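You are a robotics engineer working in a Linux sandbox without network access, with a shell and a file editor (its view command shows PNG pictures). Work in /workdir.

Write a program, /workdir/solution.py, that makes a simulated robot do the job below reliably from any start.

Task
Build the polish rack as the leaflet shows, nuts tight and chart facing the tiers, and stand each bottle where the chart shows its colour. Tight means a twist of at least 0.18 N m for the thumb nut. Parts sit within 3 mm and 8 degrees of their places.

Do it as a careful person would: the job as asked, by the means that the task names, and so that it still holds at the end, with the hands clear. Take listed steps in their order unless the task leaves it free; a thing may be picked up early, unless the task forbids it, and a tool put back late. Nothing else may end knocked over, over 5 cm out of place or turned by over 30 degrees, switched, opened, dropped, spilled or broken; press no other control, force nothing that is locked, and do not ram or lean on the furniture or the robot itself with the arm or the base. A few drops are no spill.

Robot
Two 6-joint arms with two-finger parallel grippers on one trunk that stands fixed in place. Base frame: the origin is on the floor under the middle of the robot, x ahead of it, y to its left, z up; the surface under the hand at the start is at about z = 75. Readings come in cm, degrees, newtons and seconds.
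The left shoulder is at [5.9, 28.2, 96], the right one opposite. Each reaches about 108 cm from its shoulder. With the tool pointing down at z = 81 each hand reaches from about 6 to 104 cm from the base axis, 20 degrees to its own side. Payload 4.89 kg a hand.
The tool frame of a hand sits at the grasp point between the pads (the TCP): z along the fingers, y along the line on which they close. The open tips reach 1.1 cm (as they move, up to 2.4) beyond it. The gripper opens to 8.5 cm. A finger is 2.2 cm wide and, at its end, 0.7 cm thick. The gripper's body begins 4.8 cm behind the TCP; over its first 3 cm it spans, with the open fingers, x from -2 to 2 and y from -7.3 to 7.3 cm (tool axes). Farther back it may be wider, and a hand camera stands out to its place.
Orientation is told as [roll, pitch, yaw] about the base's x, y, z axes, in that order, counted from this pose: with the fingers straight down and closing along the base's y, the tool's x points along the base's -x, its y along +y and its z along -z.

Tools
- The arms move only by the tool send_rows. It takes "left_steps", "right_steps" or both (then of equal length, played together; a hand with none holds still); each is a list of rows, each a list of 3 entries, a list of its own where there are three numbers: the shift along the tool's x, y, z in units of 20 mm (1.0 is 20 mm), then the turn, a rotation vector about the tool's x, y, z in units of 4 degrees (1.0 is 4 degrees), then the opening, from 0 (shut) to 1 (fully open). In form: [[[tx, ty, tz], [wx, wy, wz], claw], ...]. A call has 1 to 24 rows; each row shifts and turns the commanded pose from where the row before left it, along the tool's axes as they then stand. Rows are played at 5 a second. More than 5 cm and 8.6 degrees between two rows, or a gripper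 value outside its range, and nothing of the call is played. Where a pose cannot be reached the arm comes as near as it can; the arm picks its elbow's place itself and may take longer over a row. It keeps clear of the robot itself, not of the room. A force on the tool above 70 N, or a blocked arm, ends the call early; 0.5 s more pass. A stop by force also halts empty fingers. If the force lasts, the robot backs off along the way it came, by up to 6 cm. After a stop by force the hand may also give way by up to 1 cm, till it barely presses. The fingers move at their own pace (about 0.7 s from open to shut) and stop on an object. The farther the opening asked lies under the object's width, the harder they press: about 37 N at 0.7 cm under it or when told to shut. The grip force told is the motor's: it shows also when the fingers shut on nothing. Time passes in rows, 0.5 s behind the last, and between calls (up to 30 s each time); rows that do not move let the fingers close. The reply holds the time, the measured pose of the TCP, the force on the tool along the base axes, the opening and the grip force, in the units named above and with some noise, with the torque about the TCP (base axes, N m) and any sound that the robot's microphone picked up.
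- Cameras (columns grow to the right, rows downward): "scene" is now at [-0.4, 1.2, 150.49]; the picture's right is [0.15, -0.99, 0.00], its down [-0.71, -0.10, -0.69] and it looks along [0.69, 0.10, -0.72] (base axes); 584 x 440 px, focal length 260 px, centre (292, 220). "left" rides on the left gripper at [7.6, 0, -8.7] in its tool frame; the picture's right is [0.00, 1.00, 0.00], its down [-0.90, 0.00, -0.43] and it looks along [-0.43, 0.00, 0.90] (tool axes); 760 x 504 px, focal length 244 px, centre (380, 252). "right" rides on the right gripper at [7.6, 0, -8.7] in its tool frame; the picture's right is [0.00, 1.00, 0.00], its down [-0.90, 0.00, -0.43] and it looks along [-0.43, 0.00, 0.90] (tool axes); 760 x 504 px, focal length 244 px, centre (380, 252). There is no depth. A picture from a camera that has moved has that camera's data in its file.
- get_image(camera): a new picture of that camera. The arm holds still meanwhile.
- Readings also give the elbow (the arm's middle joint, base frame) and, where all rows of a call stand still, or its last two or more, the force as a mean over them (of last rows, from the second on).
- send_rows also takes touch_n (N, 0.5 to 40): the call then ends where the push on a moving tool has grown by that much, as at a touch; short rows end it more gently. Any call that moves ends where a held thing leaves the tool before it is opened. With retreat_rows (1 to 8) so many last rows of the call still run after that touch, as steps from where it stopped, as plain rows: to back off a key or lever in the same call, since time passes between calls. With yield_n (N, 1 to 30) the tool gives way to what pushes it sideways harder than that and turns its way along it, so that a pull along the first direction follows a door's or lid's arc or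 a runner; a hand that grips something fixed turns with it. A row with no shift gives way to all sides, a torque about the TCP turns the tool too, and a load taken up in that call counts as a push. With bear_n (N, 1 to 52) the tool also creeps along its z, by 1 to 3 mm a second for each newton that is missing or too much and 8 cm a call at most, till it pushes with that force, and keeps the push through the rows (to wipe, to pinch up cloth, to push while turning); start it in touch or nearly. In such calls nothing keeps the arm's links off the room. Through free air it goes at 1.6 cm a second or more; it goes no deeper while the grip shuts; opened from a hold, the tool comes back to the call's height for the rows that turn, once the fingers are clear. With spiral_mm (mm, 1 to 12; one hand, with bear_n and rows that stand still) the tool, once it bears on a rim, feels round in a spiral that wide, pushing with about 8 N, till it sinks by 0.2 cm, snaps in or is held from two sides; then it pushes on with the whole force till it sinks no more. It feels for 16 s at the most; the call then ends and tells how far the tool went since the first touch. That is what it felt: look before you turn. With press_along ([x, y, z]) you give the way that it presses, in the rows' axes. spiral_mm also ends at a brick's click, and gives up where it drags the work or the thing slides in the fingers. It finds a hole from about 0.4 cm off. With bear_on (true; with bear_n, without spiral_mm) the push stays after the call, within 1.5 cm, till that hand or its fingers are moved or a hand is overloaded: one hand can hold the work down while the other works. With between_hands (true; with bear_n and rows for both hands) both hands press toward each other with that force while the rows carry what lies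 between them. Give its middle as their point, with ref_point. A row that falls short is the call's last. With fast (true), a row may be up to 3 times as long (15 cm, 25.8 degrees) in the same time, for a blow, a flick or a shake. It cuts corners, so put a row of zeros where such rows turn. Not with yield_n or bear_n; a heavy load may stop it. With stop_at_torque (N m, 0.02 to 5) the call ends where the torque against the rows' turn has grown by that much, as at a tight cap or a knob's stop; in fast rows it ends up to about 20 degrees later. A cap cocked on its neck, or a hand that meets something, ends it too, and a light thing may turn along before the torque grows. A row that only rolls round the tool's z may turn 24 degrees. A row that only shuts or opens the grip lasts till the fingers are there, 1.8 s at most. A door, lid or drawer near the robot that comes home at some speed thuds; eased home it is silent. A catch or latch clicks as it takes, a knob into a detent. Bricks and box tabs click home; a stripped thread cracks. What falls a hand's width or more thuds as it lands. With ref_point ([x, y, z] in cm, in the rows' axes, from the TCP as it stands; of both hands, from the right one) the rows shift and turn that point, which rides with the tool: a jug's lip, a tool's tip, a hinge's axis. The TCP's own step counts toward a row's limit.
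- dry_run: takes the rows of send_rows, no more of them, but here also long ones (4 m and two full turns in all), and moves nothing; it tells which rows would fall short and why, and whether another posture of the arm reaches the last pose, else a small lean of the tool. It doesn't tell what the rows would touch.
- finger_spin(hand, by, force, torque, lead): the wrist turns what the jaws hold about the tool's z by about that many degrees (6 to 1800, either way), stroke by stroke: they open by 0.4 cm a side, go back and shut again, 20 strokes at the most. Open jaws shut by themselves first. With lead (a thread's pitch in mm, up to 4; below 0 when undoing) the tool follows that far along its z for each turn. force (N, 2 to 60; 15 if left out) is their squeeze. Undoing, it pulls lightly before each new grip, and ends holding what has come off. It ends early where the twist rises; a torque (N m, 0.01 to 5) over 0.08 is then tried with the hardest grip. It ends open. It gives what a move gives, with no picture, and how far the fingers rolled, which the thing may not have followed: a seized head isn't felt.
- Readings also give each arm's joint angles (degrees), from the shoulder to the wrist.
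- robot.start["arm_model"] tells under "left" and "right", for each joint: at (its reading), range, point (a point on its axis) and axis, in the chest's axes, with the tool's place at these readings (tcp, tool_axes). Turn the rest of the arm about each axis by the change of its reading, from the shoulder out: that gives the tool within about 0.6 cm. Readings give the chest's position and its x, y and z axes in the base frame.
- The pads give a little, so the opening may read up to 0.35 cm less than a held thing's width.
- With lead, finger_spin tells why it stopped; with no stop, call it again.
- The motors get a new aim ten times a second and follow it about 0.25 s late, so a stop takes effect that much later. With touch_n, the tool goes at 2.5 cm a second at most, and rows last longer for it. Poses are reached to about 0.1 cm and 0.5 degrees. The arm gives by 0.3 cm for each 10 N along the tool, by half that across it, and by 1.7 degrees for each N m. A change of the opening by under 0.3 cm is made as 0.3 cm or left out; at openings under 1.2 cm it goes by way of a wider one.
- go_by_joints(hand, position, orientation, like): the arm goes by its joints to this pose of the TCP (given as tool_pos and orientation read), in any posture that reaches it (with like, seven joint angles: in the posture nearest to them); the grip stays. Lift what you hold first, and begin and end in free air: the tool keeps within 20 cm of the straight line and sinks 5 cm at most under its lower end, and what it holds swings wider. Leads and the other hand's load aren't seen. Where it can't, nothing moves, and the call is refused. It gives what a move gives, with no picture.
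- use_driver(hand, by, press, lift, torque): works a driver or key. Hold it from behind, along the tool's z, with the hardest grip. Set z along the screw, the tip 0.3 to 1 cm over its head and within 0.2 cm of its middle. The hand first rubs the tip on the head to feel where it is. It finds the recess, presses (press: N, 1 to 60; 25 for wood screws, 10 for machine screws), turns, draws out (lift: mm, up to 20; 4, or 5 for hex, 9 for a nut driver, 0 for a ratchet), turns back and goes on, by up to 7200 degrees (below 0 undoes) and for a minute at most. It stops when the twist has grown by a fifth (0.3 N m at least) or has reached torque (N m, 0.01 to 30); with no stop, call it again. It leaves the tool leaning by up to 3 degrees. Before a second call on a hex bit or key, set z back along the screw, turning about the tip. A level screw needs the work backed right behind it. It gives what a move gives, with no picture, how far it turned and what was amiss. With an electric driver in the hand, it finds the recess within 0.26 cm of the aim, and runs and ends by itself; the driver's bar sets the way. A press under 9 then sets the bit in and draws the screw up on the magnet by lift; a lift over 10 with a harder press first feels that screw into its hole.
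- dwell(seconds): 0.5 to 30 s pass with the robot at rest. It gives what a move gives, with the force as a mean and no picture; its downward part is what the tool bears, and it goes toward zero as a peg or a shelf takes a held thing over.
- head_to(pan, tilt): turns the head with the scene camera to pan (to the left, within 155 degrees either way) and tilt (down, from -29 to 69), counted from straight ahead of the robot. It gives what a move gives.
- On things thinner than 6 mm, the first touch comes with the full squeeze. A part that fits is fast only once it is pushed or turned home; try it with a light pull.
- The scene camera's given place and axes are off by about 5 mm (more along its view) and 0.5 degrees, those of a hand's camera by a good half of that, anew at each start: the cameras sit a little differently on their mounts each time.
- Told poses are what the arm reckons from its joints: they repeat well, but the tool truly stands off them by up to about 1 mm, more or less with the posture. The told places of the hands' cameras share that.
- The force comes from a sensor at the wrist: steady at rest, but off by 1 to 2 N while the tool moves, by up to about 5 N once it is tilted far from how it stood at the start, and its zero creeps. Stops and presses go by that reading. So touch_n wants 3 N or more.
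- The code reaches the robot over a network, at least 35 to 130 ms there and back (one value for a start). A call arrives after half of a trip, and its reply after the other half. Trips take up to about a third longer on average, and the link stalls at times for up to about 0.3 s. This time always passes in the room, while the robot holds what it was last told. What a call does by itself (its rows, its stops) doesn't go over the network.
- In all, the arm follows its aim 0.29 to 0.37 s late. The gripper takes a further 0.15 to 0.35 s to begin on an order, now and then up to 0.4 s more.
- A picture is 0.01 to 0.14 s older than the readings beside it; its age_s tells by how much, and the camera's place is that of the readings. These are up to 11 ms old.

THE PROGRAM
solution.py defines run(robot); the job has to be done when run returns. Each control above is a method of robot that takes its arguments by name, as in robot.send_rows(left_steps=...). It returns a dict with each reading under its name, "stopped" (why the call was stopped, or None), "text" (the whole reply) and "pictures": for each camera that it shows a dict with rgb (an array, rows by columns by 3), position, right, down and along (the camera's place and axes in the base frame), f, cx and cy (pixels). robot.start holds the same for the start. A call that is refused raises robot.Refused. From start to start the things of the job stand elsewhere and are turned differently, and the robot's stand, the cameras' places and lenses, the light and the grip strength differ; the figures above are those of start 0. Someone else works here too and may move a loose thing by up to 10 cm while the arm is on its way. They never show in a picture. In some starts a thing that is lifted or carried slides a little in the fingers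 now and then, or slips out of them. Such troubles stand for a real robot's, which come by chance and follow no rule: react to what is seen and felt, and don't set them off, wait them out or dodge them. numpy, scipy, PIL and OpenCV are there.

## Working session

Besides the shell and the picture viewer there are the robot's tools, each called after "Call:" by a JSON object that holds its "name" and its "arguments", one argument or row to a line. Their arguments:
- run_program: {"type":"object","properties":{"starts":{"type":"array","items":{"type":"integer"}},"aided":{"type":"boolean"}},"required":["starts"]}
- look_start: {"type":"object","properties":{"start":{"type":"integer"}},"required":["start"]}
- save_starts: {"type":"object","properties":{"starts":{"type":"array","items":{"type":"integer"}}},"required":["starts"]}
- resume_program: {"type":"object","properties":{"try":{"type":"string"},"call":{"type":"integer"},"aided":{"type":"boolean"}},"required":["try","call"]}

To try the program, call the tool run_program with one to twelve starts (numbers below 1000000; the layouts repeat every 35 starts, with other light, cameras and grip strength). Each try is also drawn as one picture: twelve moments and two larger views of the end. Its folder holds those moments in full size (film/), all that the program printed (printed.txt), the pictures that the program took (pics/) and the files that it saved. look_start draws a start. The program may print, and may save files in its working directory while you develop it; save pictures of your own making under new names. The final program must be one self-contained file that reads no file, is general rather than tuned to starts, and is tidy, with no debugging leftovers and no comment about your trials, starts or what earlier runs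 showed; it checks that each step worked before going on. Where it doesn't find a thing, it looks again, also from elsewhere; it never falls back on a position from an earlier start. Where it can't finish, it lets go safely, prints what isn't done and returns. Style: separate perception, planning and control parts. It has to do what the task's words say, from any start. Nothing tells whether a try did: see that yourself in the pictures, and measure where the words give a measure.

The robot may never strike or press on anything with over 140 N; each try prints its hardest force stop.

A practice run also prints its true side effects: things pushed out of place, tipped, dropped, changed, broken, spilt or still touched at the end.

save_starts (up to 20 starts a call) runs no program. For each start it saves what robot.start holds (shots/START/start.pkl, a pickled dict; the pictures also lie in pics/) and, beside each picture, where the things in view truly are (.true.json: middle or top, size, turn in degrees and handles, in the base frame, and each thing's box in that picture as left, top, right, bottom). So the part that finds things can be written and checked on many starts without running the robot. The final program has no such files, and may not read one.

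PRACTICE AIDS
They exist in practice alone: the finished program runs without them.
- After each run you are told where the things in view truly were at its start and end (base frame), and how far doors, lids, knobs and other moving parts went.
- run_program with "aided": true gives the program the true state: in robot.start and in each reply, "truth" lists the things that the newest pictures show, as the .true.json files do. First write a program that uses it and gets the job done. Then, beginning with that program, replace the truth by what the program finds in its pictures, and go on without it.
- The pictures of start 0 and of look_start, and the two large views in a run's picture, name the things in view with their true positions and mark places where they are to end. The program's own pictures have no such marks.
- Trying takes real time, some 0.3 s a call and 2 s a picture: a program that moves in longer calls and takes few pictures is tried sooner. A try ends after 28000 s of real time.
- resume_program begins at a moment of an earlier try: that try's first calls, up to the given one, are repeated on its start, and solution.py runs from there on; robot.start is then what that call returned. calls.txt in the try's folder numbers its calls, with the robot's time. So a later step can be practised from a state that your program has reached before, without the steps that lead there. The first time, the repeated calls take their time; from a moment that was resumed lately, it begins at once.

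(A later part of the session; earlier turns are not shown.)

View /workdir/tmp/a.png

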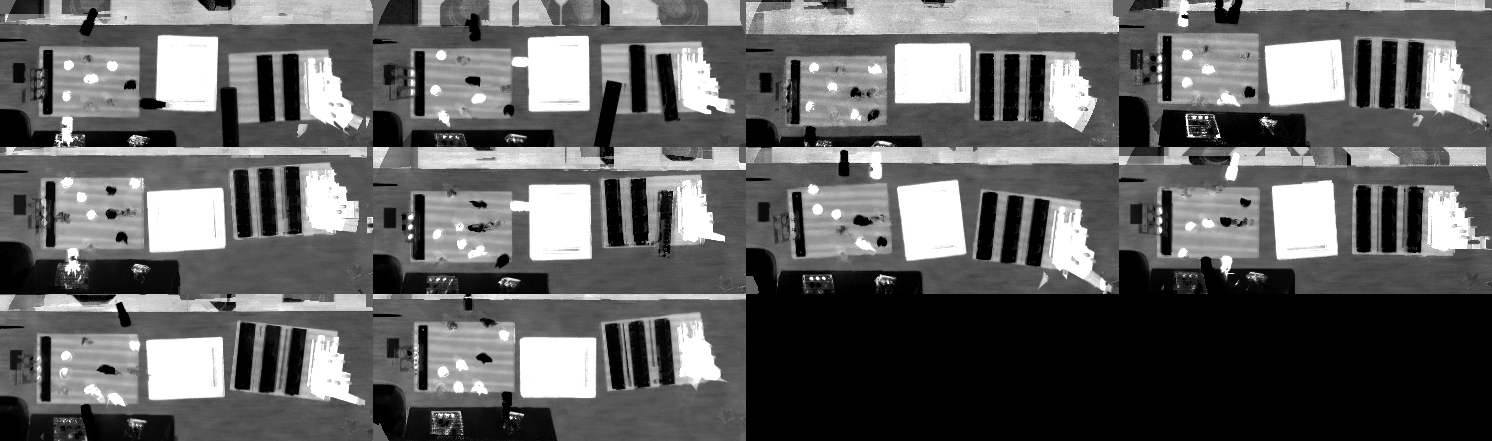

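```bash
cd /workdir; wc -l dev/*.py; ls tmp | head -100
```

```text
     1 dev/armmodel.py
    25 dev/e1.py
    27 dev/e2.py
    25 dev/e3.py
    66 dev/e4.py
    55 dev/e5.py
    29 dev/e6.py
    36 dev/e7.py
    14 dev/e8.py
    16 dev/ecommon.py
    56 dev/elog.py
    48 dev/lib0.py
   119 dev/p1_geometry.py
   295 dev/p2_models.py
   291 dev/p3_fit.py
   561 dev/p4_find.py
   307 dev/p5_planning.py
   239 dev/p6_control.py
   420 dev/p7_job.py
    36 dev/tape.py
  2666 total
a.png
a.txt
b.txt
fake.py
he0_left.npy
he0_right.npy
l1.png
l32.png
m.png
m1.py
m2.py
m3.py
scene1.pkl
scene10.pkl
scene11.pkl
scene14.pkl
scene17.pkl
scene22.pkl
scene29.pkl
scene3.pkl
scene31.pkl
scene32.pkl
t1.py
t2.py
t3.py
t4.py
t5.py
t6.py
t7.py
t8.py
u1.py
u2.py
u3.py
u4.py
u5.py
u6.py
```

```bash
cd /workdir; cat dev/p1_geometry.py dev/p2_models.py
```

```text
"""Builds the polish rack and stands the bottles in it as its colour chart shows.

Lengths are in cm and poses are 4 x 4 matrices. The file has five parts:
geometry and part models, perception, planning, control, and the job itself.
"""
import functools
import itertools
from dataclasses import dataclass

import cv2
import numpy as np
from scipy import ndimage
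from scipy.linalg import block_diag
from scipy.optimize import least_squares, linear_sum_assignment
from scipy.spatial import cKDTree
from scipy.spatial.transform import Rotation

# =============================================================================
# Geometry
# =============================================================================

X, Y, Z = np.eye(3)
POINTING_DOWN = np.diag([-1.0, 1.0, -1.0, 1.0])


def unit(vector):
    vector = np.asarray(vector, float)
    return vector / np.maximum(np.linalg.norm(vector, axis=-1, keepdims=True), 1e-9)


def shift(x=0.0, y=0.0, z=0.0):
    pose = np.eye(4)
    pose[:3, 3] = x, y, z
    return pose


def turn(axis, degrees):
    pose = np.eye(4)
    pose[:3, :3] = Rotation.from_rotvec(unit(axis) * np.radians(degrees)).as_matrix()
    return pose


def pose_from_axes(position, x, y, z):
    pose = shift(*position)
    pose[:3, :3] = Rotation.from_matrix(np.column_stack([x, y, z])).as_matrix()
    return pose


def pose_along(position, z, x_hint):
    """A pose with the given z axis, whose x axis lies as near to the hint as it can."""
    z = unit(z)
    y = unit(np.cross(z, x_hint))
    return pose_from_axes(position, np.cross(y, z), y, z)


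def level_pose(position, yaw):
    return shift(*position) @ turn(Z, yaw)


def pose_from_step(step):
    """A pose from three shifts and a rotation vector in radians."""
    pose = shift(*step[:3])
    pose[:3, :3] = Rotation.from_rotvec(step[3:]).as_matrix()
    return pose


def step_between(first, second):
    """The shift and rotation vector that lead from one pose to another, in the axes of the first."""
    change = inverse(first) @ second
    return np.r_[change[:3, 3], Rotation.from_matrix(change[:3, :3]).as_rotvec()]


def inverse(pose):
    result = np.eye(4)
    result[:3, :3] = pose[:3, :3].T
    result[:3, 3] = -pose[:3, :3].T @ pose[:3, 3]
    return result


def transform(pose, points):
    return np.asarray(points, float) @ pose[:3, :3].T + pose[:3, 3]


def place_of(pose):
    return pose[:3, 3].copy()


def yaw_of(pose):
    return float(np.degrees(np.arctan2(pose[1, 0], pose[0, 0])))


def angle_between(first, second):
    return float(np.degrees(np.arccos(np.clip(unit(first) @ unit(second), -1, 1))))


def tilt_of(pose):
    return angle_between(pose[:3, 2], Z)


def distance(first, second):
    return float(np.linalg.norm(first[:3, 3] - second[:3, 3]))


def turn_between(first, second):
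    return float(np.degrees(np.linalg.norm(step_between(first, second)[3:])))


def heading(yaw):
    return np.array([np.cos(np.radians(yaw)), np.sin(np.radians(yaw)), 0.0])


def wrapped(degrees):
    return (degrees + 180.0) % 360.0 - 180.0


def raised(pose, height):
    return shift(z=height) @ pose


# =============================================================================
# Models of the parts and of the hand
# =============================================================================
# In every part's own axes x runs to the back of the rack, y along its width, z up.

class Shape:
    """The solids of a part, the edges by which it shows in a picture, and core points that show its materials."""

    SPACING = 0.3

    def __init__(self, name, materials=(), core=()):
        self.name = name
        self.materials = materials
        self.core = np.array(core, float)
        self.boxes = []
        self.lathes = []
        self.edges = np.zeros((0, 7, 3))

    def add_edge(self, points, tangents, face, other_face=None, brighter=False):
        """A face is (vector across it, its normal); `brighter` says the first face outshines its neighbour."""
        other_face = other_face or (np.zeros(3), np.zeros(3))
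        columns = [points, tangents, *face, *other_face, np.full(3, float(brighter))]
        rows = np.stack([np.broadcast_to(column, np.shape(points)) for column in columns], axis=1)
        self.edges = np.concatenate([self.edges, rows])

    def add_line(self, start, end, face, other_face=None, brighter=False):
        start, end = np.array(start, float), np.array(end, float)
        count = max(2, round(np.linalg.norm(end - start) / self.SPACING + 0.01))
        shares = (np.arange(count)[:, None] + 1) / (count + 1)
        self.add_edge(start + shares * (end - start), unit(end - start), face, other_face, brighter)

    def add_circle(self, centre, radius, count, normal=Z, brighter=True):
        first = unit(np.cross(Y, normal))
        angles = np.linspace(0, 2 * np.pi, count, endpoint=False)[:, None]
        outward = np.cos(angles) * first + np.sin(angles) * np.cross(normal, first)
        self.add_edge(centre + radius * outward, np.cross(normal, outward), (outward * 9, normal), brighter=brighter)

    def add_rim(self, corners, wall=None, brighter=False):
        """The rim of a level face, anticlockwise seen from above; clockwise, it is the rim of a slot."""
        corners = np.array(corners, float)
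        for start, end in zip(corners, np.roll(corners, -1, axis=0)):
            inward = np.cross(Z, unit(end - start))
            wall_face = (-Z * wall, -inward) if wall else None
            self.add_line(start, end, (inward * 2, Z), wall_face, brighter)

    def add_plate(self, outline, thickness_axis):
        """A plate with the given outline on its middle plane, anticlockwise seen from where the axis points."""
        outline = np.array(outline, float)
        half = np.array(thickness_axis) / 2
        normal = unit(half)
        for before, start, end in zip(np.roll(outline, 1, axis=0), outline, np.roll(outline, -1, axis=0)):
            inward = np.cross(normal, unit(end - start))
            for sign in (1, -1):
                self.add_line(start + sign * half, end + sign * half, (inward * 1.5, sign * normal), (-2 * sign * half, -inward))
            self.add_line(start - half, start + half, (end - start, -inward),
                          (before - start, -np.cross(normal, unit(start - before))))

    def add_box(self, low, high):
        self.boxes.append((np.array(low, float), np.array(high, float)))

    def add_lathe(self, x, y, profile):
        """An upright turned solid; the profile lists (height, radius)."""
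        self.lathes.append((np.array([x, y, 0.0]), np.array(profile, float)))


def rectangle(half_x, half_y, z, y=0.0):
    return [(-half_x, y - half_y, z), (half_x, y - half_y, z), (half_x, y + half_y, z), (-half_x, y + half_y, z)]


def ring_points(radius, z, count):
    angles = np.linspace(0, 2 * np.pi, count, endpoint=False)
    return np.column_stack([radius * np.cos(angles), radius * np.sin(angles), np.full(count, z)])


TABLE_Z = 75.0
TRAY_Z = 75.9
TRAY_HALF = (10.35, 14.9)
HOLDER_Z = 77.5
HOLDER_HALF = (6.8, 1.3)
HALF_SPAN = 8.3
BASE_HALF = (8.8, 11.0)
BASE_HEIGHT = 1.6
SLOT_HALF = (6.05, 0.65)
SIDE_THICKNESS = 1.2
TONGUE_HALF, TONGUE_DEPTH = 6.0, 1.2
SIDE_HALF = 8.2
STEP_FRONTS = (-8.2, -3.6, 1.0, 5.6)
STEP_HEIGHTS = (1.5, 4.7, 7.9, 12.9)
PEG_XS = (-6.0, -1.4, 3.2)
PEG_RADIUS, PEG_HEIGHT = 0.4, 1.4
STUD_X, STUD_RADIUS, STUD_TOP = 6.9, 0.25, 15.1
TIER_HALF = (2.1, 9.5)
TIER_HEIGHT = 2.0
TIER_HOLE_RADIUS = 0.45
SOCKET_YS = (4.6, 0.0, -4.6)
SOCKET_RADIUS, SOCKET_DEPTH = 1.47, 1.4
BAR_HALF = (1.3, 9.5)
BAR_HEIGHT = 0.8
BAR_HOLE_RADIUS = 0.33
PANEL_HALF = (0.3, 4.1)
CHART_HEIGHT = 10.5
DOT_YS = (2.6, 0.0, -2.6)
DOT_HEIGHTS = (3.4, 5.5, 7.6)
DOT_RADIUS = 0.9
NUT_RADIUS, NUT_HEIGHT, NUT_HOLE_RADIUS = 1.28, 1.9, 0.29
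COLLAR_RADIUS, COLLAR_HEIGHT = 0.75, 0.7
THREAD_PITCH = 0.08
NUT_ON_STUD = 1.3
BOTTLE_PROFILE = ((0.0, 1.23), (3.1, 1.37), (3.5, 1.33), (3.85, 1.05), (4.0, 0.86), (7.18, 0.785))
BOTTLE_HEIGHT, BOTTLE_RADIUS, CAP_RADIUS = 7.2, 1.4, 0.82


def base_shape():
    """Its origin is the middle of the top face."""
    shape = Shape("base", ("wood", "brass"), list(itertools.product((-7, 0, 7), (-10, -5, 0, 5, 10), [0])))
    shape.add_box((-BASE_HALF[0], -BASE_HALF[1], -BASE_HEIGHT), (*BASE_HALF, 0))
    shape.add_rim(rectangle(*BASE_HALF, 0), wall=BASE_HEIGHT)
    for y in (-HALF_SPAN, HALF_SPAN):
        shape.add_rim(rectangle(*SLOT_HALF, 0, y)[::-1], brighter=True)
    return shape


def side_shape():
    """Its origin is the middle of the tongue's root."""
    shape = Shape("side", ("wood", "brass"), [(x, 0, z) for x, top in ((-2.5, 4), (2, 7), (4.5, 7), (6.9, 12))
                                              for z in (4, 7, 9.5, 12) if z <= top])
    half = SIDE_THICKNESS / 2
    outline = [(-SIDE_HALF, 0, 0), (SIDE_HALF, 0, 0)]
    backs = (*STEP_FRONTS[1:], SIDE_HALF)
    for front, back, height in list(zip(STEP_FRONTS, backs, STEP_HEIGHTS))[::-1]:
        outline += [(back, 0, height), (front, 0, height)]
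        shape.add_box((front, -half, 0), (SIDE_HALF, half, height))
    shape.add_plate(outline, -Y * SIDE_THICKNESS)
    shape.add_box((-TONGUE_HALF, -half, -TONGUE_DEPTH), (TONGUE_HALF, half, 0.1))
    for x, z in zip(PEG_XS, STEP_HEIGHTS):
        shape.add_lathe(x, 0, [(z, PEG_RADIUS), (z + PEG_HEIGHT - 0.4, PEG_RADIUS), (z + PEG_HEIGHT, 0.22)])
    shape.add_box((STUD_X - STUD_RADIUS, -STUD_RADIUS, 0), (STUD_X + STUD_RADIUS, STUD_RADIUS, STUD_TOP))
    return shape


def tier_shape():
    """Its origin is the middle of the underside."""
    shape = Shape("tier", ("white", "glare"), list(itertools.product((-1.2, 1.2), (-8.5, -7, -2.3, 2.3, 7, 8.5), [1.8])))
    shape.add_box((-TIER_HALF[0], -TIER_HALF[1], 0), (*TIER_HALF, TIER_HEIGHT))
    shape.add_rim(rectangle(*TIER_HALF, TIER_HEIGHT), wall=TIER_HEIGHT, brighter=True)
    for y in (-HALF_SPAN, HALF_SPAN):
        shape.add_circle(np.array([0, y, TIER_HEIGHT]), TIER_HOLE_RADIUS, 24)
    for y in SOCKET_YS:
        shape.add_circle(np.array([0, y, TIER_HEIGHT]), SOCKET_RADIUS, 36)
    return shape


def chart_shape():
    """Its origin is the middle of the bar's underside; the print faces along -x."""
    shape = Shape("chart", ("white", "glare"), list(itertools.product((-0.6, 0.6), (-9, -7, -5.5, 5.5, 7, 9), [0.7])))
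    shape.add_box((-BAR_HALF[0], -BAR_HALF[1], 0), (*BAR_HALF, BAR_HEIGHT))
    shape.add_box((-PANEL_HALF[0], -PANEL_HALF[1], 0), (*PANEL_HALF, CHART_HEIGHT))
    shape.add_rim(rectangle(*BAR_HALF, BAR_HEIGHT), wall=BAR_HEIGHT, brighter=True)
    half = PANEL_HALF[1]
    shape.add_plate([(0, -half, 0.1), (0, half, 0.1), (0, half, CHART_HEIGHT), (0, -half, CHART_HEIGHT)],
                    X * 2 * PANEL_HALF[0])
    for y in (-HALF_SPAN, HALF_SPAN):
        shape.add_circle(np.array([0, y, BAR_HEIGHT]), BAR_HOLE_RADIUS, 28)
    for y, z in itertools.product(DOT_YS, DOT_HEIGHTS):
        shape.add_circle(np.array([-PANEL_HALF[0], y, z]), DOT_RADIUS, 16, normal=-X, brighter=False)
    return shape


def nut_shape():
    shape = Shape("nut", ("brass", "yellow", "wood", "glare"), ring_points(0.8, 1.3, 8))
    shape.add_lathe(0, 0, [(0, COLLAR_RADIUS), (COLLAR_HEIGHT, COLLAR_RADIUS)])
    shape.add_lathe(0, 0, [(COLLAR_HEIGHT, NUT_RADIUS), (NUT_HEIGHT, NUT_RADIUS)])
    shape.add_circle(Z * NUT_HEIGHT, NUT_HOLE_RADIUS, 32)
    return shape


def bottle_shape():
    shape = Shape("bottle", core=[(0, 0, z) for z in (0.7, 1.5, 2.5, 3.3, 4.6, 5.2, 5.9, 6.6)])
    shape.add_lathe(0, 0, BOTTLE_PROFILE)
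    return shape


def block_shape(name, half, height):
    """A plain block; its origin is the middle of the top face."""
    shape = Shape(name)
    shape.add_box((-half[0], -half[1], -height), (*half, 0))
    return shape


def leaflet_shape():
    """The leaflet on its stand, with a margin; its origin is the middle of its foot."""
    shape = Shape("leaflet")
    shape.add_box((0, -25, 0), (4, 25, 31))
    return shape


BASE, SIDE, TIER, CHART = base_shape(), side_shape(), tier_shape(), chart_shape()
NUT, BOTTLE = nut_shape(), bottle_shape()
FIXTURES = TRAY, HOLDER, LEAFLET = (
    block_shape("tray", TRAY_HALF, TRAY_Z - TABLE_Z), block_shape("holder", HOLDER_HALF, HOLDER_Z - TRAY_Z), leaflet_shape())

FULL_OPENING = 8.5
CAMERA_IN_TOOL = pose_from_axes((7.63, 0, -8.76), Y, (-0.903, 0, -0.43), (-0.43, 0, 0.903))


def tip_reach(opening):
    """How far the finger tips stand beyond the TCP."""
    link = 5.7
    return 2.4 - 0.93 * (link - np.sqrt(link ** 2 - (opening / 2 - 0.5) ** 2))


def finger_blocks(opening):
    """The fingers and the palm as blocks; each is two rectangles (half x, inner y, outer y, z) in tool axes."""
    gap, tip, share = opening / 2, tip_reach(opening), opening / FULL_OPENING
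    elbow_y, elbow_z = 6.4 + 1.4 * share - 0.9 * share ** 2, -6.4 - 2.7 * share
    one_side = [
        ((1.1, gap, gap + 0.72, tip), (1.1, gap, gap + 0.72, tip - 3.75)),
        ((0.8, gap, gap + 1.35, tip - 0.6), (0.8, gap, gap + 1.35, tip - 4.2)),
        ((1.5, gap + 0.15, gap + 1.5, tip - 3.9), (1.5, gap + 0.15, gap + 3.1, tip - 4.9)),
        ((1.8, gap + 0.1, gap + 1.6, tip - 4.6), (1.95, 0.6, 2.2, -8.0)),
        ((1.6, gap + 1.8, gap + 3.2, tip - 4.9), (1.6, elbow_y - 1.6, elbow_y, elbow_z)),
        ((1.6, 3.0, elbow_y, elbow_z + 1.0), (1.6, 3.0, elbow_y, elbow_z - 0.6)),
        ((1.9, 0.0, 2.2, -4.8), (2.0, 0.0, 4.1, -7.8)),
        ((2.0, 0.0, 4.1, -7.8), (2.2, 0.0, 3.8, -10.3)),
    ]
    return [np.array([[(sx * half_x, sign * y, z) for sx in (-1, 1) for y in (inner, outer)]
                      for half_x, inner, outer, z in block])
            for block in one_side for sign in (1, -1)]


def block_points(block, spacing):
    """Points along the edges of a block that is given as two rectangles."""
    corners = np.reshape(block, (8, 3))
    points = []
    for first, second in itertools.combinations(range(8), 2):
        if first ^ second in (1, 2, 4):
            count = int(np.linalg.norm(corners[first] - corners[second]) / spacing) + 2
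            points.append(np.linspace(corners[first], corners[second], count))
    return np.concatenate(points)


def box_points(low, high, spacing):
    return block_points(list(itertools.product(*zip(low, high))), spacing)


@functools.cache
def hand_points(opening):
    """Points on the hand's surface, in tool axes."""
    blocks = finger_blocks(opening)
    return np.concatenate([
        *(block_points(block, 0.6) for block in blocks[:4]),
        *(block_points(block, 1.2) for block in blocks[4:]),
        *(ring_points(3.8, -z, 16) for z in (10.3, 12.5, 15, 18, 21)),
        box_points((-5.5, -1.5, -12.3), (-2.9, 1.5, -8.3), 1.2),
        box_points((6.3, -1.5, -11.7), (9.9, 1.5, -8.1), 1.2)])


@functools.cache
def surface_points(shape):
    """Points on a part's surface, in its own axes."""
    boxes = [box_points(low, high, 1.2) for low, high in shape.boxes]
    rings = [centre + ring_points(radius, z, 8) for centre, profile in shape.lathes for z, radius in profile]
    return np.concatenate(boxes + rings)


def gap_to(item, points):
    """The least distance from the points to the item; below zero where one lies inside."""
    local = transform(inverse(item.pose), points)
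    gaps = [np.abs(local - (low + high) / 2) - (high - low) / 2 for low, high in item.shape.boxes]
    for centre, profile in item.shape.lathes:
        radial = np.linalg.norm((local - centre)[:, :2], axis=1)
        for (bottom, lower), (top, upper) in zip(profile, profile[1:]):
            gaps.append(np.column_stack([radial - max(lower, upper),
                                         np.abs(local[:, 2] - (bottom + top) / 2) - (top - bottom) / 2]))
    return min(float((np.linalg.norm(np.maximum(gap, 0), axis=1) + np.minimum(gap.max(axis=1), 0)).min()) for gap in gaps)


@functools.cache
def bounding_ball(shape):
    points = surface_points(shape)
    middle = (points.min(axis=0) + points.max(axis=0)) / 2
    return middle, float(np.linalg.norm(points - middle, axis=1).max())


def clearance(points, obstacles, enough=3.0):
    """The least gap between the points and the obstacles; it is not told beyond what is enough."""
    least = enough
    for item in obstacles:
        middle, radius = bounding_ball(item.shape)
        near = points[((points - transform(item.pose, middle)) ** 2).sum(axis=1) < (radius + max(least, 0)) ** 2]
        if len(near):
            least = min(least, gap_to(item, near))
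    return least
```

```bash
cd /workdir; cat dev/p3_fit.py
```

```text
# =============================================================================
# Perception: pictures, and fitting a part's edges to them
# =============================================================================

@dataclass(eq=False)
class Item:
    """A part and where it is; once it is built in, its seat is its pose in the base's axes."""
    shape: Shape
    pose: np.ndarray
    colour: str = ""
    support: float = 0.0
    seat: np.ndarray | None = None

    @property
    def place(self):
        return place_of(self.pose)

    @property
    def middle(self):
        return transform(self.pose, bounding_ball(self.shape)[0])

    @property
    def points(self):
        return transform(self.pose, surface_points(self.shape))

    @property
    def materials(self):
        return self.shape.materials or (self.colour,)

    def __str__(self):
        return f"{self.colour} {self.shape.name}".strip()


class Mount:
    """How far a camera truly sits from its stated place, in its own axes, and the tone in which it shows the table."""

    def __init__(self):
        self.error = np.eye(4)
        self.table_tone = np.array([0.11, -0.22, 5.2])


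# Tones are logarithms of red / green, blue / green and brightness, counted from the table's tone.
PAINTS = {
    "red": (0.85, 0.17, -0.13), "orange": (0.5, -0.6, 0.02), "yellow": (0.06, -0.9, 0.07),
    "green": (-0.58, -0.41, -0.33), "teal": (-0.89, 0.16, -0.33), "blue": (-0.31, 0.79, -0.3),
    "purple": (0.3, 0.8, -0.48), "pink": (0.34, 0.37, 0.11), "black": (-0.02, 0.12, -1.2)}
SURFACES = [
    ("white", (-0.08, 0.15, 0.22)), ("white", (-0.1, 0.18, -0.2)), ("table", (0.0, 0.0, 0.0)),
    ("table", (0.0, -0.05, -0.45)), ("wood", (0.13, -0.21, 0.0)), ("wood", (0.21, -0.33, -0.25)),
    ("wood", (0.2, -0.26, -0.7)), ("wood", (0.18, -0.12, -1.0)), ("brass", (0.15, -0.62, -0.35)),
    ("brass", (0.14, -0.45, -0.8)), ("other", (0.17, 0.13, 0.05)), ("other", (0.6, 0.42, -0.3))]
GLOSS = np.array([-0.06, 0.12, 0.1])
MATERIALS = [*PAINTS, *dict(SURFACES), "glare"]


def tone_of(log_rgb):
    return np.stack([log_rgb[..., 0] - log_rgb[..., 1], log_rgb[..., 2] - log_rgb[..., 1], log_rgb.max(axis=-1)], axis=-1)


@functools.cache
def material_table():
    """The material that lies nearest to each tone, on a grid of 0.04 from -2 up."""
    glossy = [(name, 0.7 * np.array(tone) + 0.3 * GLOSS) for name, tone in PAINTS.items()]
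    names, tones = zip(*PAINTS.items(), *glossy, *SURFACES)
    weights = np.array([1, 1, 0.3])
    grid = np.moveaxis(np.indices((100, 100, 100)), 0, -1) * 0.04 - 1.98
    nearest = cKDTree(np.array(tones) * weights).query(grid * weights)[1]
    return np.array([MATERIALS.index(name) for name in names], np.uint8)[nearest]


class View:
    """A picture with its camera; for a hand's camera, also with what the fingers hide."""

    def __init__(self, picture, mount, tool=None, opening=FULL_OPENING):
        self.rgb = np.asarray(picture["rgb"], np.float32)
        self.log_rgb = np.log(self.rgb + 12)
        self.mount = mount
        self.stated = pose_from_axes(picture["position"], picture["right"], picture["down"], picture["along"])
        self.focal = picture["f"]
        self.centre = np.array([picture["cx"], picture["cy"]]) - 0.5
        self.tool = tool
        self.open = np.zeros(self.rgb.shape[:2], np.uint8)
        self.open[3:-3, 3:-3] = 1
        if tool is not None:
            for block in finger_blocks(opening):
                self.hide(transform(tool, block.reshape(-1, 3)))

    @property
    def camera(self):
        return self.stated @ self.mount.error

    @property
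    def eye(self):
        return place_of(self.camera)

    def materials(self):
        """Each pixel's number in MATERIALS."""
        tones = tone_of(cv2.GaussianBlur(self.log_rgb, None, 0.7)) - self.mount.table_tone
        cells = np.clip((tones + 2) / 0.04, 0, 99).astype(int)
        numbers = material_table()[cells[..., 0], cells[..., 1], cells[..., 2]]
        numbers[(self.rgb[..., :2].min(axis=-1) > 243) & (self.rgb[..., 2] > 150)] = MATERIALS.index("glare")
        return numbers

    def project(self, points):
        """Pixels and depths of points."""
        local = transform(inverse(self.camera), points)
        depth = local[..., 2]
        return self.centre + self.focal * local[..., :2] / np.maximum(depth, 0.5)[..., None], depth

    def rays(self, pixels):
        slopes = (np.asarray(pixels, float) - self.centre) / self.focal
        return unit(np.concatenate([slopes, np.ones_like(slopes[..., :1])], axis=-1) @ self.camera[:3, :3].T)

    def hide(self, points):
        hull = cv2.convexHull(np.round(self.project(points)[0]).astype(np.int32))
        cv2.fillConvexPoly(self.open, hull, 0)
        cv2.polylines(self.open, [hull], True, 0, 5)

    @staticmethod
    def sample(pixels, image, interpolation=cv2.INTER_LINEAR):
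        flat = np.asarray(pixels, np.float32).reshape(-1, 2)
        padded = np.zeros((len(flat) // 512 + 1, 512, 2), np.float32)
        padded.reshape(-1, 2)[:len(flat)] = flat
        values = cv2.remap(image, padded, None, interpolation, borderMode=cv2.BORDER_CONSTANT)
        return values.reshape(-1, *image.shape[2:])[:len(flat)].reshape(*np.shape(pixels)[:-1], *image.shape[2:])

    def shows(self, points):
        pixels, depth = self.project(points)
        return (self.sample(pixels, self.open, cv2.INTER_NEAREST) > 0) & (depth > 1)


def hidden_by(item, eye, points, margin):
    """Which points the item's solids, grown by the margin, hide from the eye."""
    into_item = inverse(item.pose)
    start = transform(into_item, eye)
    span = transform(into_item, points) - start
    span[np.abs(span) < 1e-9] = 1e-9
    hidden = np.zeros(len(points), bool)
    for low, high in item.shape.boxes:
        first, second = (low - margin - start) / span, (high + margin - start) / span
        enter, leave = np.minimum(first, second).max(axis=1), np.maximum(first, second).min(axis=1)
        hidden |= (enter < leave) & (enter < 1) & (leave > 0)
    for centre, profile in item.shape.lathes:
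        offset = (start - centre)[:2]
        closest = -(span[:, :2] @ offset) / (span[:, :2] ** 2).sum(axis=1)
        for (bottom, lower), (top, upper) in zip(profile, profile[1:]):
            first, second = (bottom - start[2]) / span[:, 2], (top + min(margin, 0) - start[2]) / span[:, 2]
            enter, leave = np.maximum(np.minimum(first, second), 0), np.minimum(np.maximum(first, second), 1)
            miss = np.linalg.norm(offset + span[:, :2] * np.clip(closest, enter, leave)[:, None], axis=1)
            hidden |= (enter < leave) & (miss < min(lower, upper) + margin)
    return hidden


def lathe_outline(centre, profile, eye):
    """Edge rows for the outline of a turned solid as the eye sees it."""
    toward = (eye - centre) * (1, 1, 0)
    reach = max(np.linalg.norm(toward), 1e-6)
    front, across = toward / reach, np.cross(Z, toward / reach)
    rows = []
    for (bottom, lower), (top, upper) in zip(profile, profile[1:]):
        slope = (upper - lower) / (top - bottom)
        for share in np.arange(0.5, (count := max(1, round((top - bottom) / 0.22)))) / count:
            z, radius = bottom + share * (top - bottom), lower + share * (upper - lower)
            cosine = (radius + slope * (eye[2] - z)) / reach
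            for sign in (1, -1) if abs(cosine) < 0.9 else ():
                outward = cosine * front + sign * np.sqrt(1 - cosine ** 2) * across
                rows.append((centre + radius * outward + z * Z, unit(Z + slope * outward), -outward))
    for (z, radius), whole in ((profile[0], False), (profile[-1], eye[2] > profile[-1, 0])):
        for angle in np.linspace(0, 2 * np.pi, int(10 + 20 * radius), endpoint=False) if radius > 0.5 else ():
            outward = np.cos(angle) * front + np.sin(angle) * across
            facing = np.cos(angle) * reach > radius
            if whole or facing == ((z == profile[0, 0]) == (eye[2] > z)):
                rows.append((centre + radius * outward + z * Z, np.cross(Z, outward), -outward))
    edges = np.zeros((len(rows), 7, 3))
    edges[:, :3] = np.reshape(rows, (-1, 3, 3))
    return edges


def visible_edges(view, item, blockers=()):
    """The item's edge points that the view can show: their numbers, places, picture normals and known contrast."""
    eye = transform(inverse(item.pose), view.eye)
    edges = np.concatenate([item.shape.edges, *(lathe_outline(*lathe, eye) for lathe in item.shape.lathes)])
    points = transform(item.pose, edges[:, 0])
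    pixels, _ = view.project(points)

    def picture_step(vectors):
        return (view.project(points + 0.01 * vectors @ item.pose[:3, :3].T)[0] - pixels) * 100

    along = picture_step(edges[:, 1])
    normals = unit(along[:, ::-1] * (1, -1))
    widths = [(picture_step(edges[:, column]) * normals).sum(axis=1) for column in (2, 4)]
    normals *= np.where(widths[0] < 0, -1, 1)[:, None]
    facing = [((eye - edges[:, 0]) * edges[:, column]).sum(axis=1) > 0 for column in (3, 5)]
    usable = view.shows(points) & (facing[0] | facing[1] | ~edges[:, 3].any(axis=1))
    usable &= np.linalg.norm(along, axis=1) > 1.5
    for seen, width in zip(facing, widths):
        usable &= ~(seen & (np.abs(width) < 3.5) & (np.abs(width) > 0.4))
    usable &= ~hidden_by(item, view.eye, points, -0.06)
    for other in blockers:
        if other is not item:
            usable &= ~hidden_by(other, view.eye, points, 0.08)
    numbers = np.flatnonzero(usable)
    return numbers, points[numbers], normals[numbers], (edges[numbers, 6, 0] > 0) & facing[0][numbers]


def search_edges(view, pixels, normals, rising, reach):
    """Offset along each normal to the best edge within reach, and that edge's strength."""
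    offsets = np.arange(-reach - 3, reach + 3.1, 0.5)
    lines = pixels[:, None] + offsets[None, :, None] * normals[:, None]
    sideways = normals[:, None, ::-1] * (1, -1)
    profile = sum(view.sample(lines + k * sideways, view.rgb, cv2.INTER_CUBIC) for k in (-0.8, 0, 0.8)) / 3
    slope = ndimage.gaussian_filter1d(profile.reshape(*lines.shape[:2], -1), 1.6, axis=1, order=1, mode="nearest") * 2
    strength = np.sqrt((slope ** 2).mean(axis=2))
    peak = np.zeros(strength.shape, bool)
    peak[:, 1:-1] = (strength[:, 1:-1] >= strength[:, :-2]) & (strength[:, 1:-1] > strength[:, 2:])
    peak &= (np.abs(offsets) <= reach) & (~rising[:, None] | (slope.sum(axis=2) > 0))
    peak &= view.sample(lines, view.open, cv2.INTER_NEAREST) > 0
    merit = peak * strength * np.exp(-(offsets / reach) ** 2)
    rows, best = np.arange(len(pixels)), np.clip(merit.argmax(axis=1), 1, len(offsets) - 2)
    before, at, after = (strength[rows, best + k] for k in (-1, 0, 1))
    fraction = np.clip(0.5 * (before - after) / np.minimum(before - 2 * at + after, -1e-6), -1, 1)
    return offsets[best] + 0.5 * fraction, at * (merit.max(axis=1) > 0)


def freedom(x=1e3, y=1e3, z=1e3, roll=1e3, pitch=1e3, yaw=1e3):
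    """The stiffness that lets a fit move a part about so far (cm, degrees) along and about its own axes."""
    return np.diag(1 / np.array([x, y, z, *np.radians([roll, pitch, yaw])]) ** 2)


def freedom_about(frame, stiffness):
    """The same for a freedom that is meant along and about the axes of a frame, given in the part's axes."""
    rotation = frame[:3, :3].T
    change = np.block([[rotation, rotation @ np.cross(place_of(frame), np.eye(3))], [np.zeros((3, 3)), rotation]])
    return change.T @ stiffness @ change


FREE = freedom()
FLAT = freedom(z=0.004, roll=0.01, pitch=0.01)
LEVEL = freedom(roll=0.01, pitch=0.01)
MOUNT_FREEDOM = freedom(0.1, 0.1, 0.1, 0.2, 0.2, 0.2)
COARSE_TO_FINE = (9, 9, 6, 4, 3, 2, 2, 2)
FINE = (4, 3, 2, 2, 2)


def fit(items, views, freedoms, reaches=COARSE_TO_FINE, blockers=(), mount=None):
    """Moves the items (and the camera mount, if given) till their edges lie on those in the views.

    Each item's support becomes the share of its visible edges that were found.
    """
    anchors = [item.pose.copy() for item in items]
    size = 6 * len(items) + 6
    stiffness = block_diag(*freedoms, MOUNT_FREEDOM)
    for reach in reaches:
        normal_matrix, gradient = stiffness.copy(), np.zeros(size)
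        gradient[:-6] = np.concatenate([step_between(item.pose, anchor) for item, anchor in zip(items, anchors)])
        gradient[-6:] = step_between(mount.error, np.eye(4)) if mount else 0
        gradient = stiffness @ gradient
        for index, item in enumerate(items):
            found = total = 0
            columns = np.r_[6 * index:6 * index + 6, size - 6:size]
            for view in views:
                _, points, normals, rising = visible_edges(view, item, [*items, *blockers])
                if len(points) < 6:
                    continue
                offsets, strength = search_edges(view, view.project(points)[0], normals, rising, reach)
                found += np.sum((strength > 2.5) & (np.abs(offsets) < 1.0))
                total += len(points)
                weights = np.clip((strength - 1.5) / 10, 0, 1) / (1 + (offsets / (0.2 * reach)) ** 2)
                slopes = edge_slopes(view, item, points, normals)
                slopes[:, 6:] *= view.mount is mount
                normal_matrix[np.ix_(columns, columns)] += slopes.T @ (slopes * weights[:, None])
                gradient[columns] += slopes.T @ (weights * offsets)
            item.support = found / max(total, 30)
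        steps = np.linalg.solve(normal_matrix, gradient).reshape(-1, 6)
        for item, step in zip(items, steps):
            item.pose = item.pose @ pose_from_step(step)
        if mount:
            mount.error = mount.error @ pose_from_step(steps[-1])


def edge_slopes(view, item, points, normals):
    """Pixels that each edge point moves along its normal per unit step of the item, and of the camera."""
    local = transform(inverse(view.camera), points)
    in_camera = np.column_stack([normals, -(normals * local[:, :2]).sum(axis=1) / local[:, 2]])
    in_camera *= view.focal / local[:, 2:]
    in_item = in_camera @ view.camera[:3, :3].T @ item.pose[:3, :3]
    lever = transform(inverse(item.pose), points)
    return np.column_stack([in_item, np.cross(lever, in_item), -in_camera, -np.cross(local, in_camera)])
```

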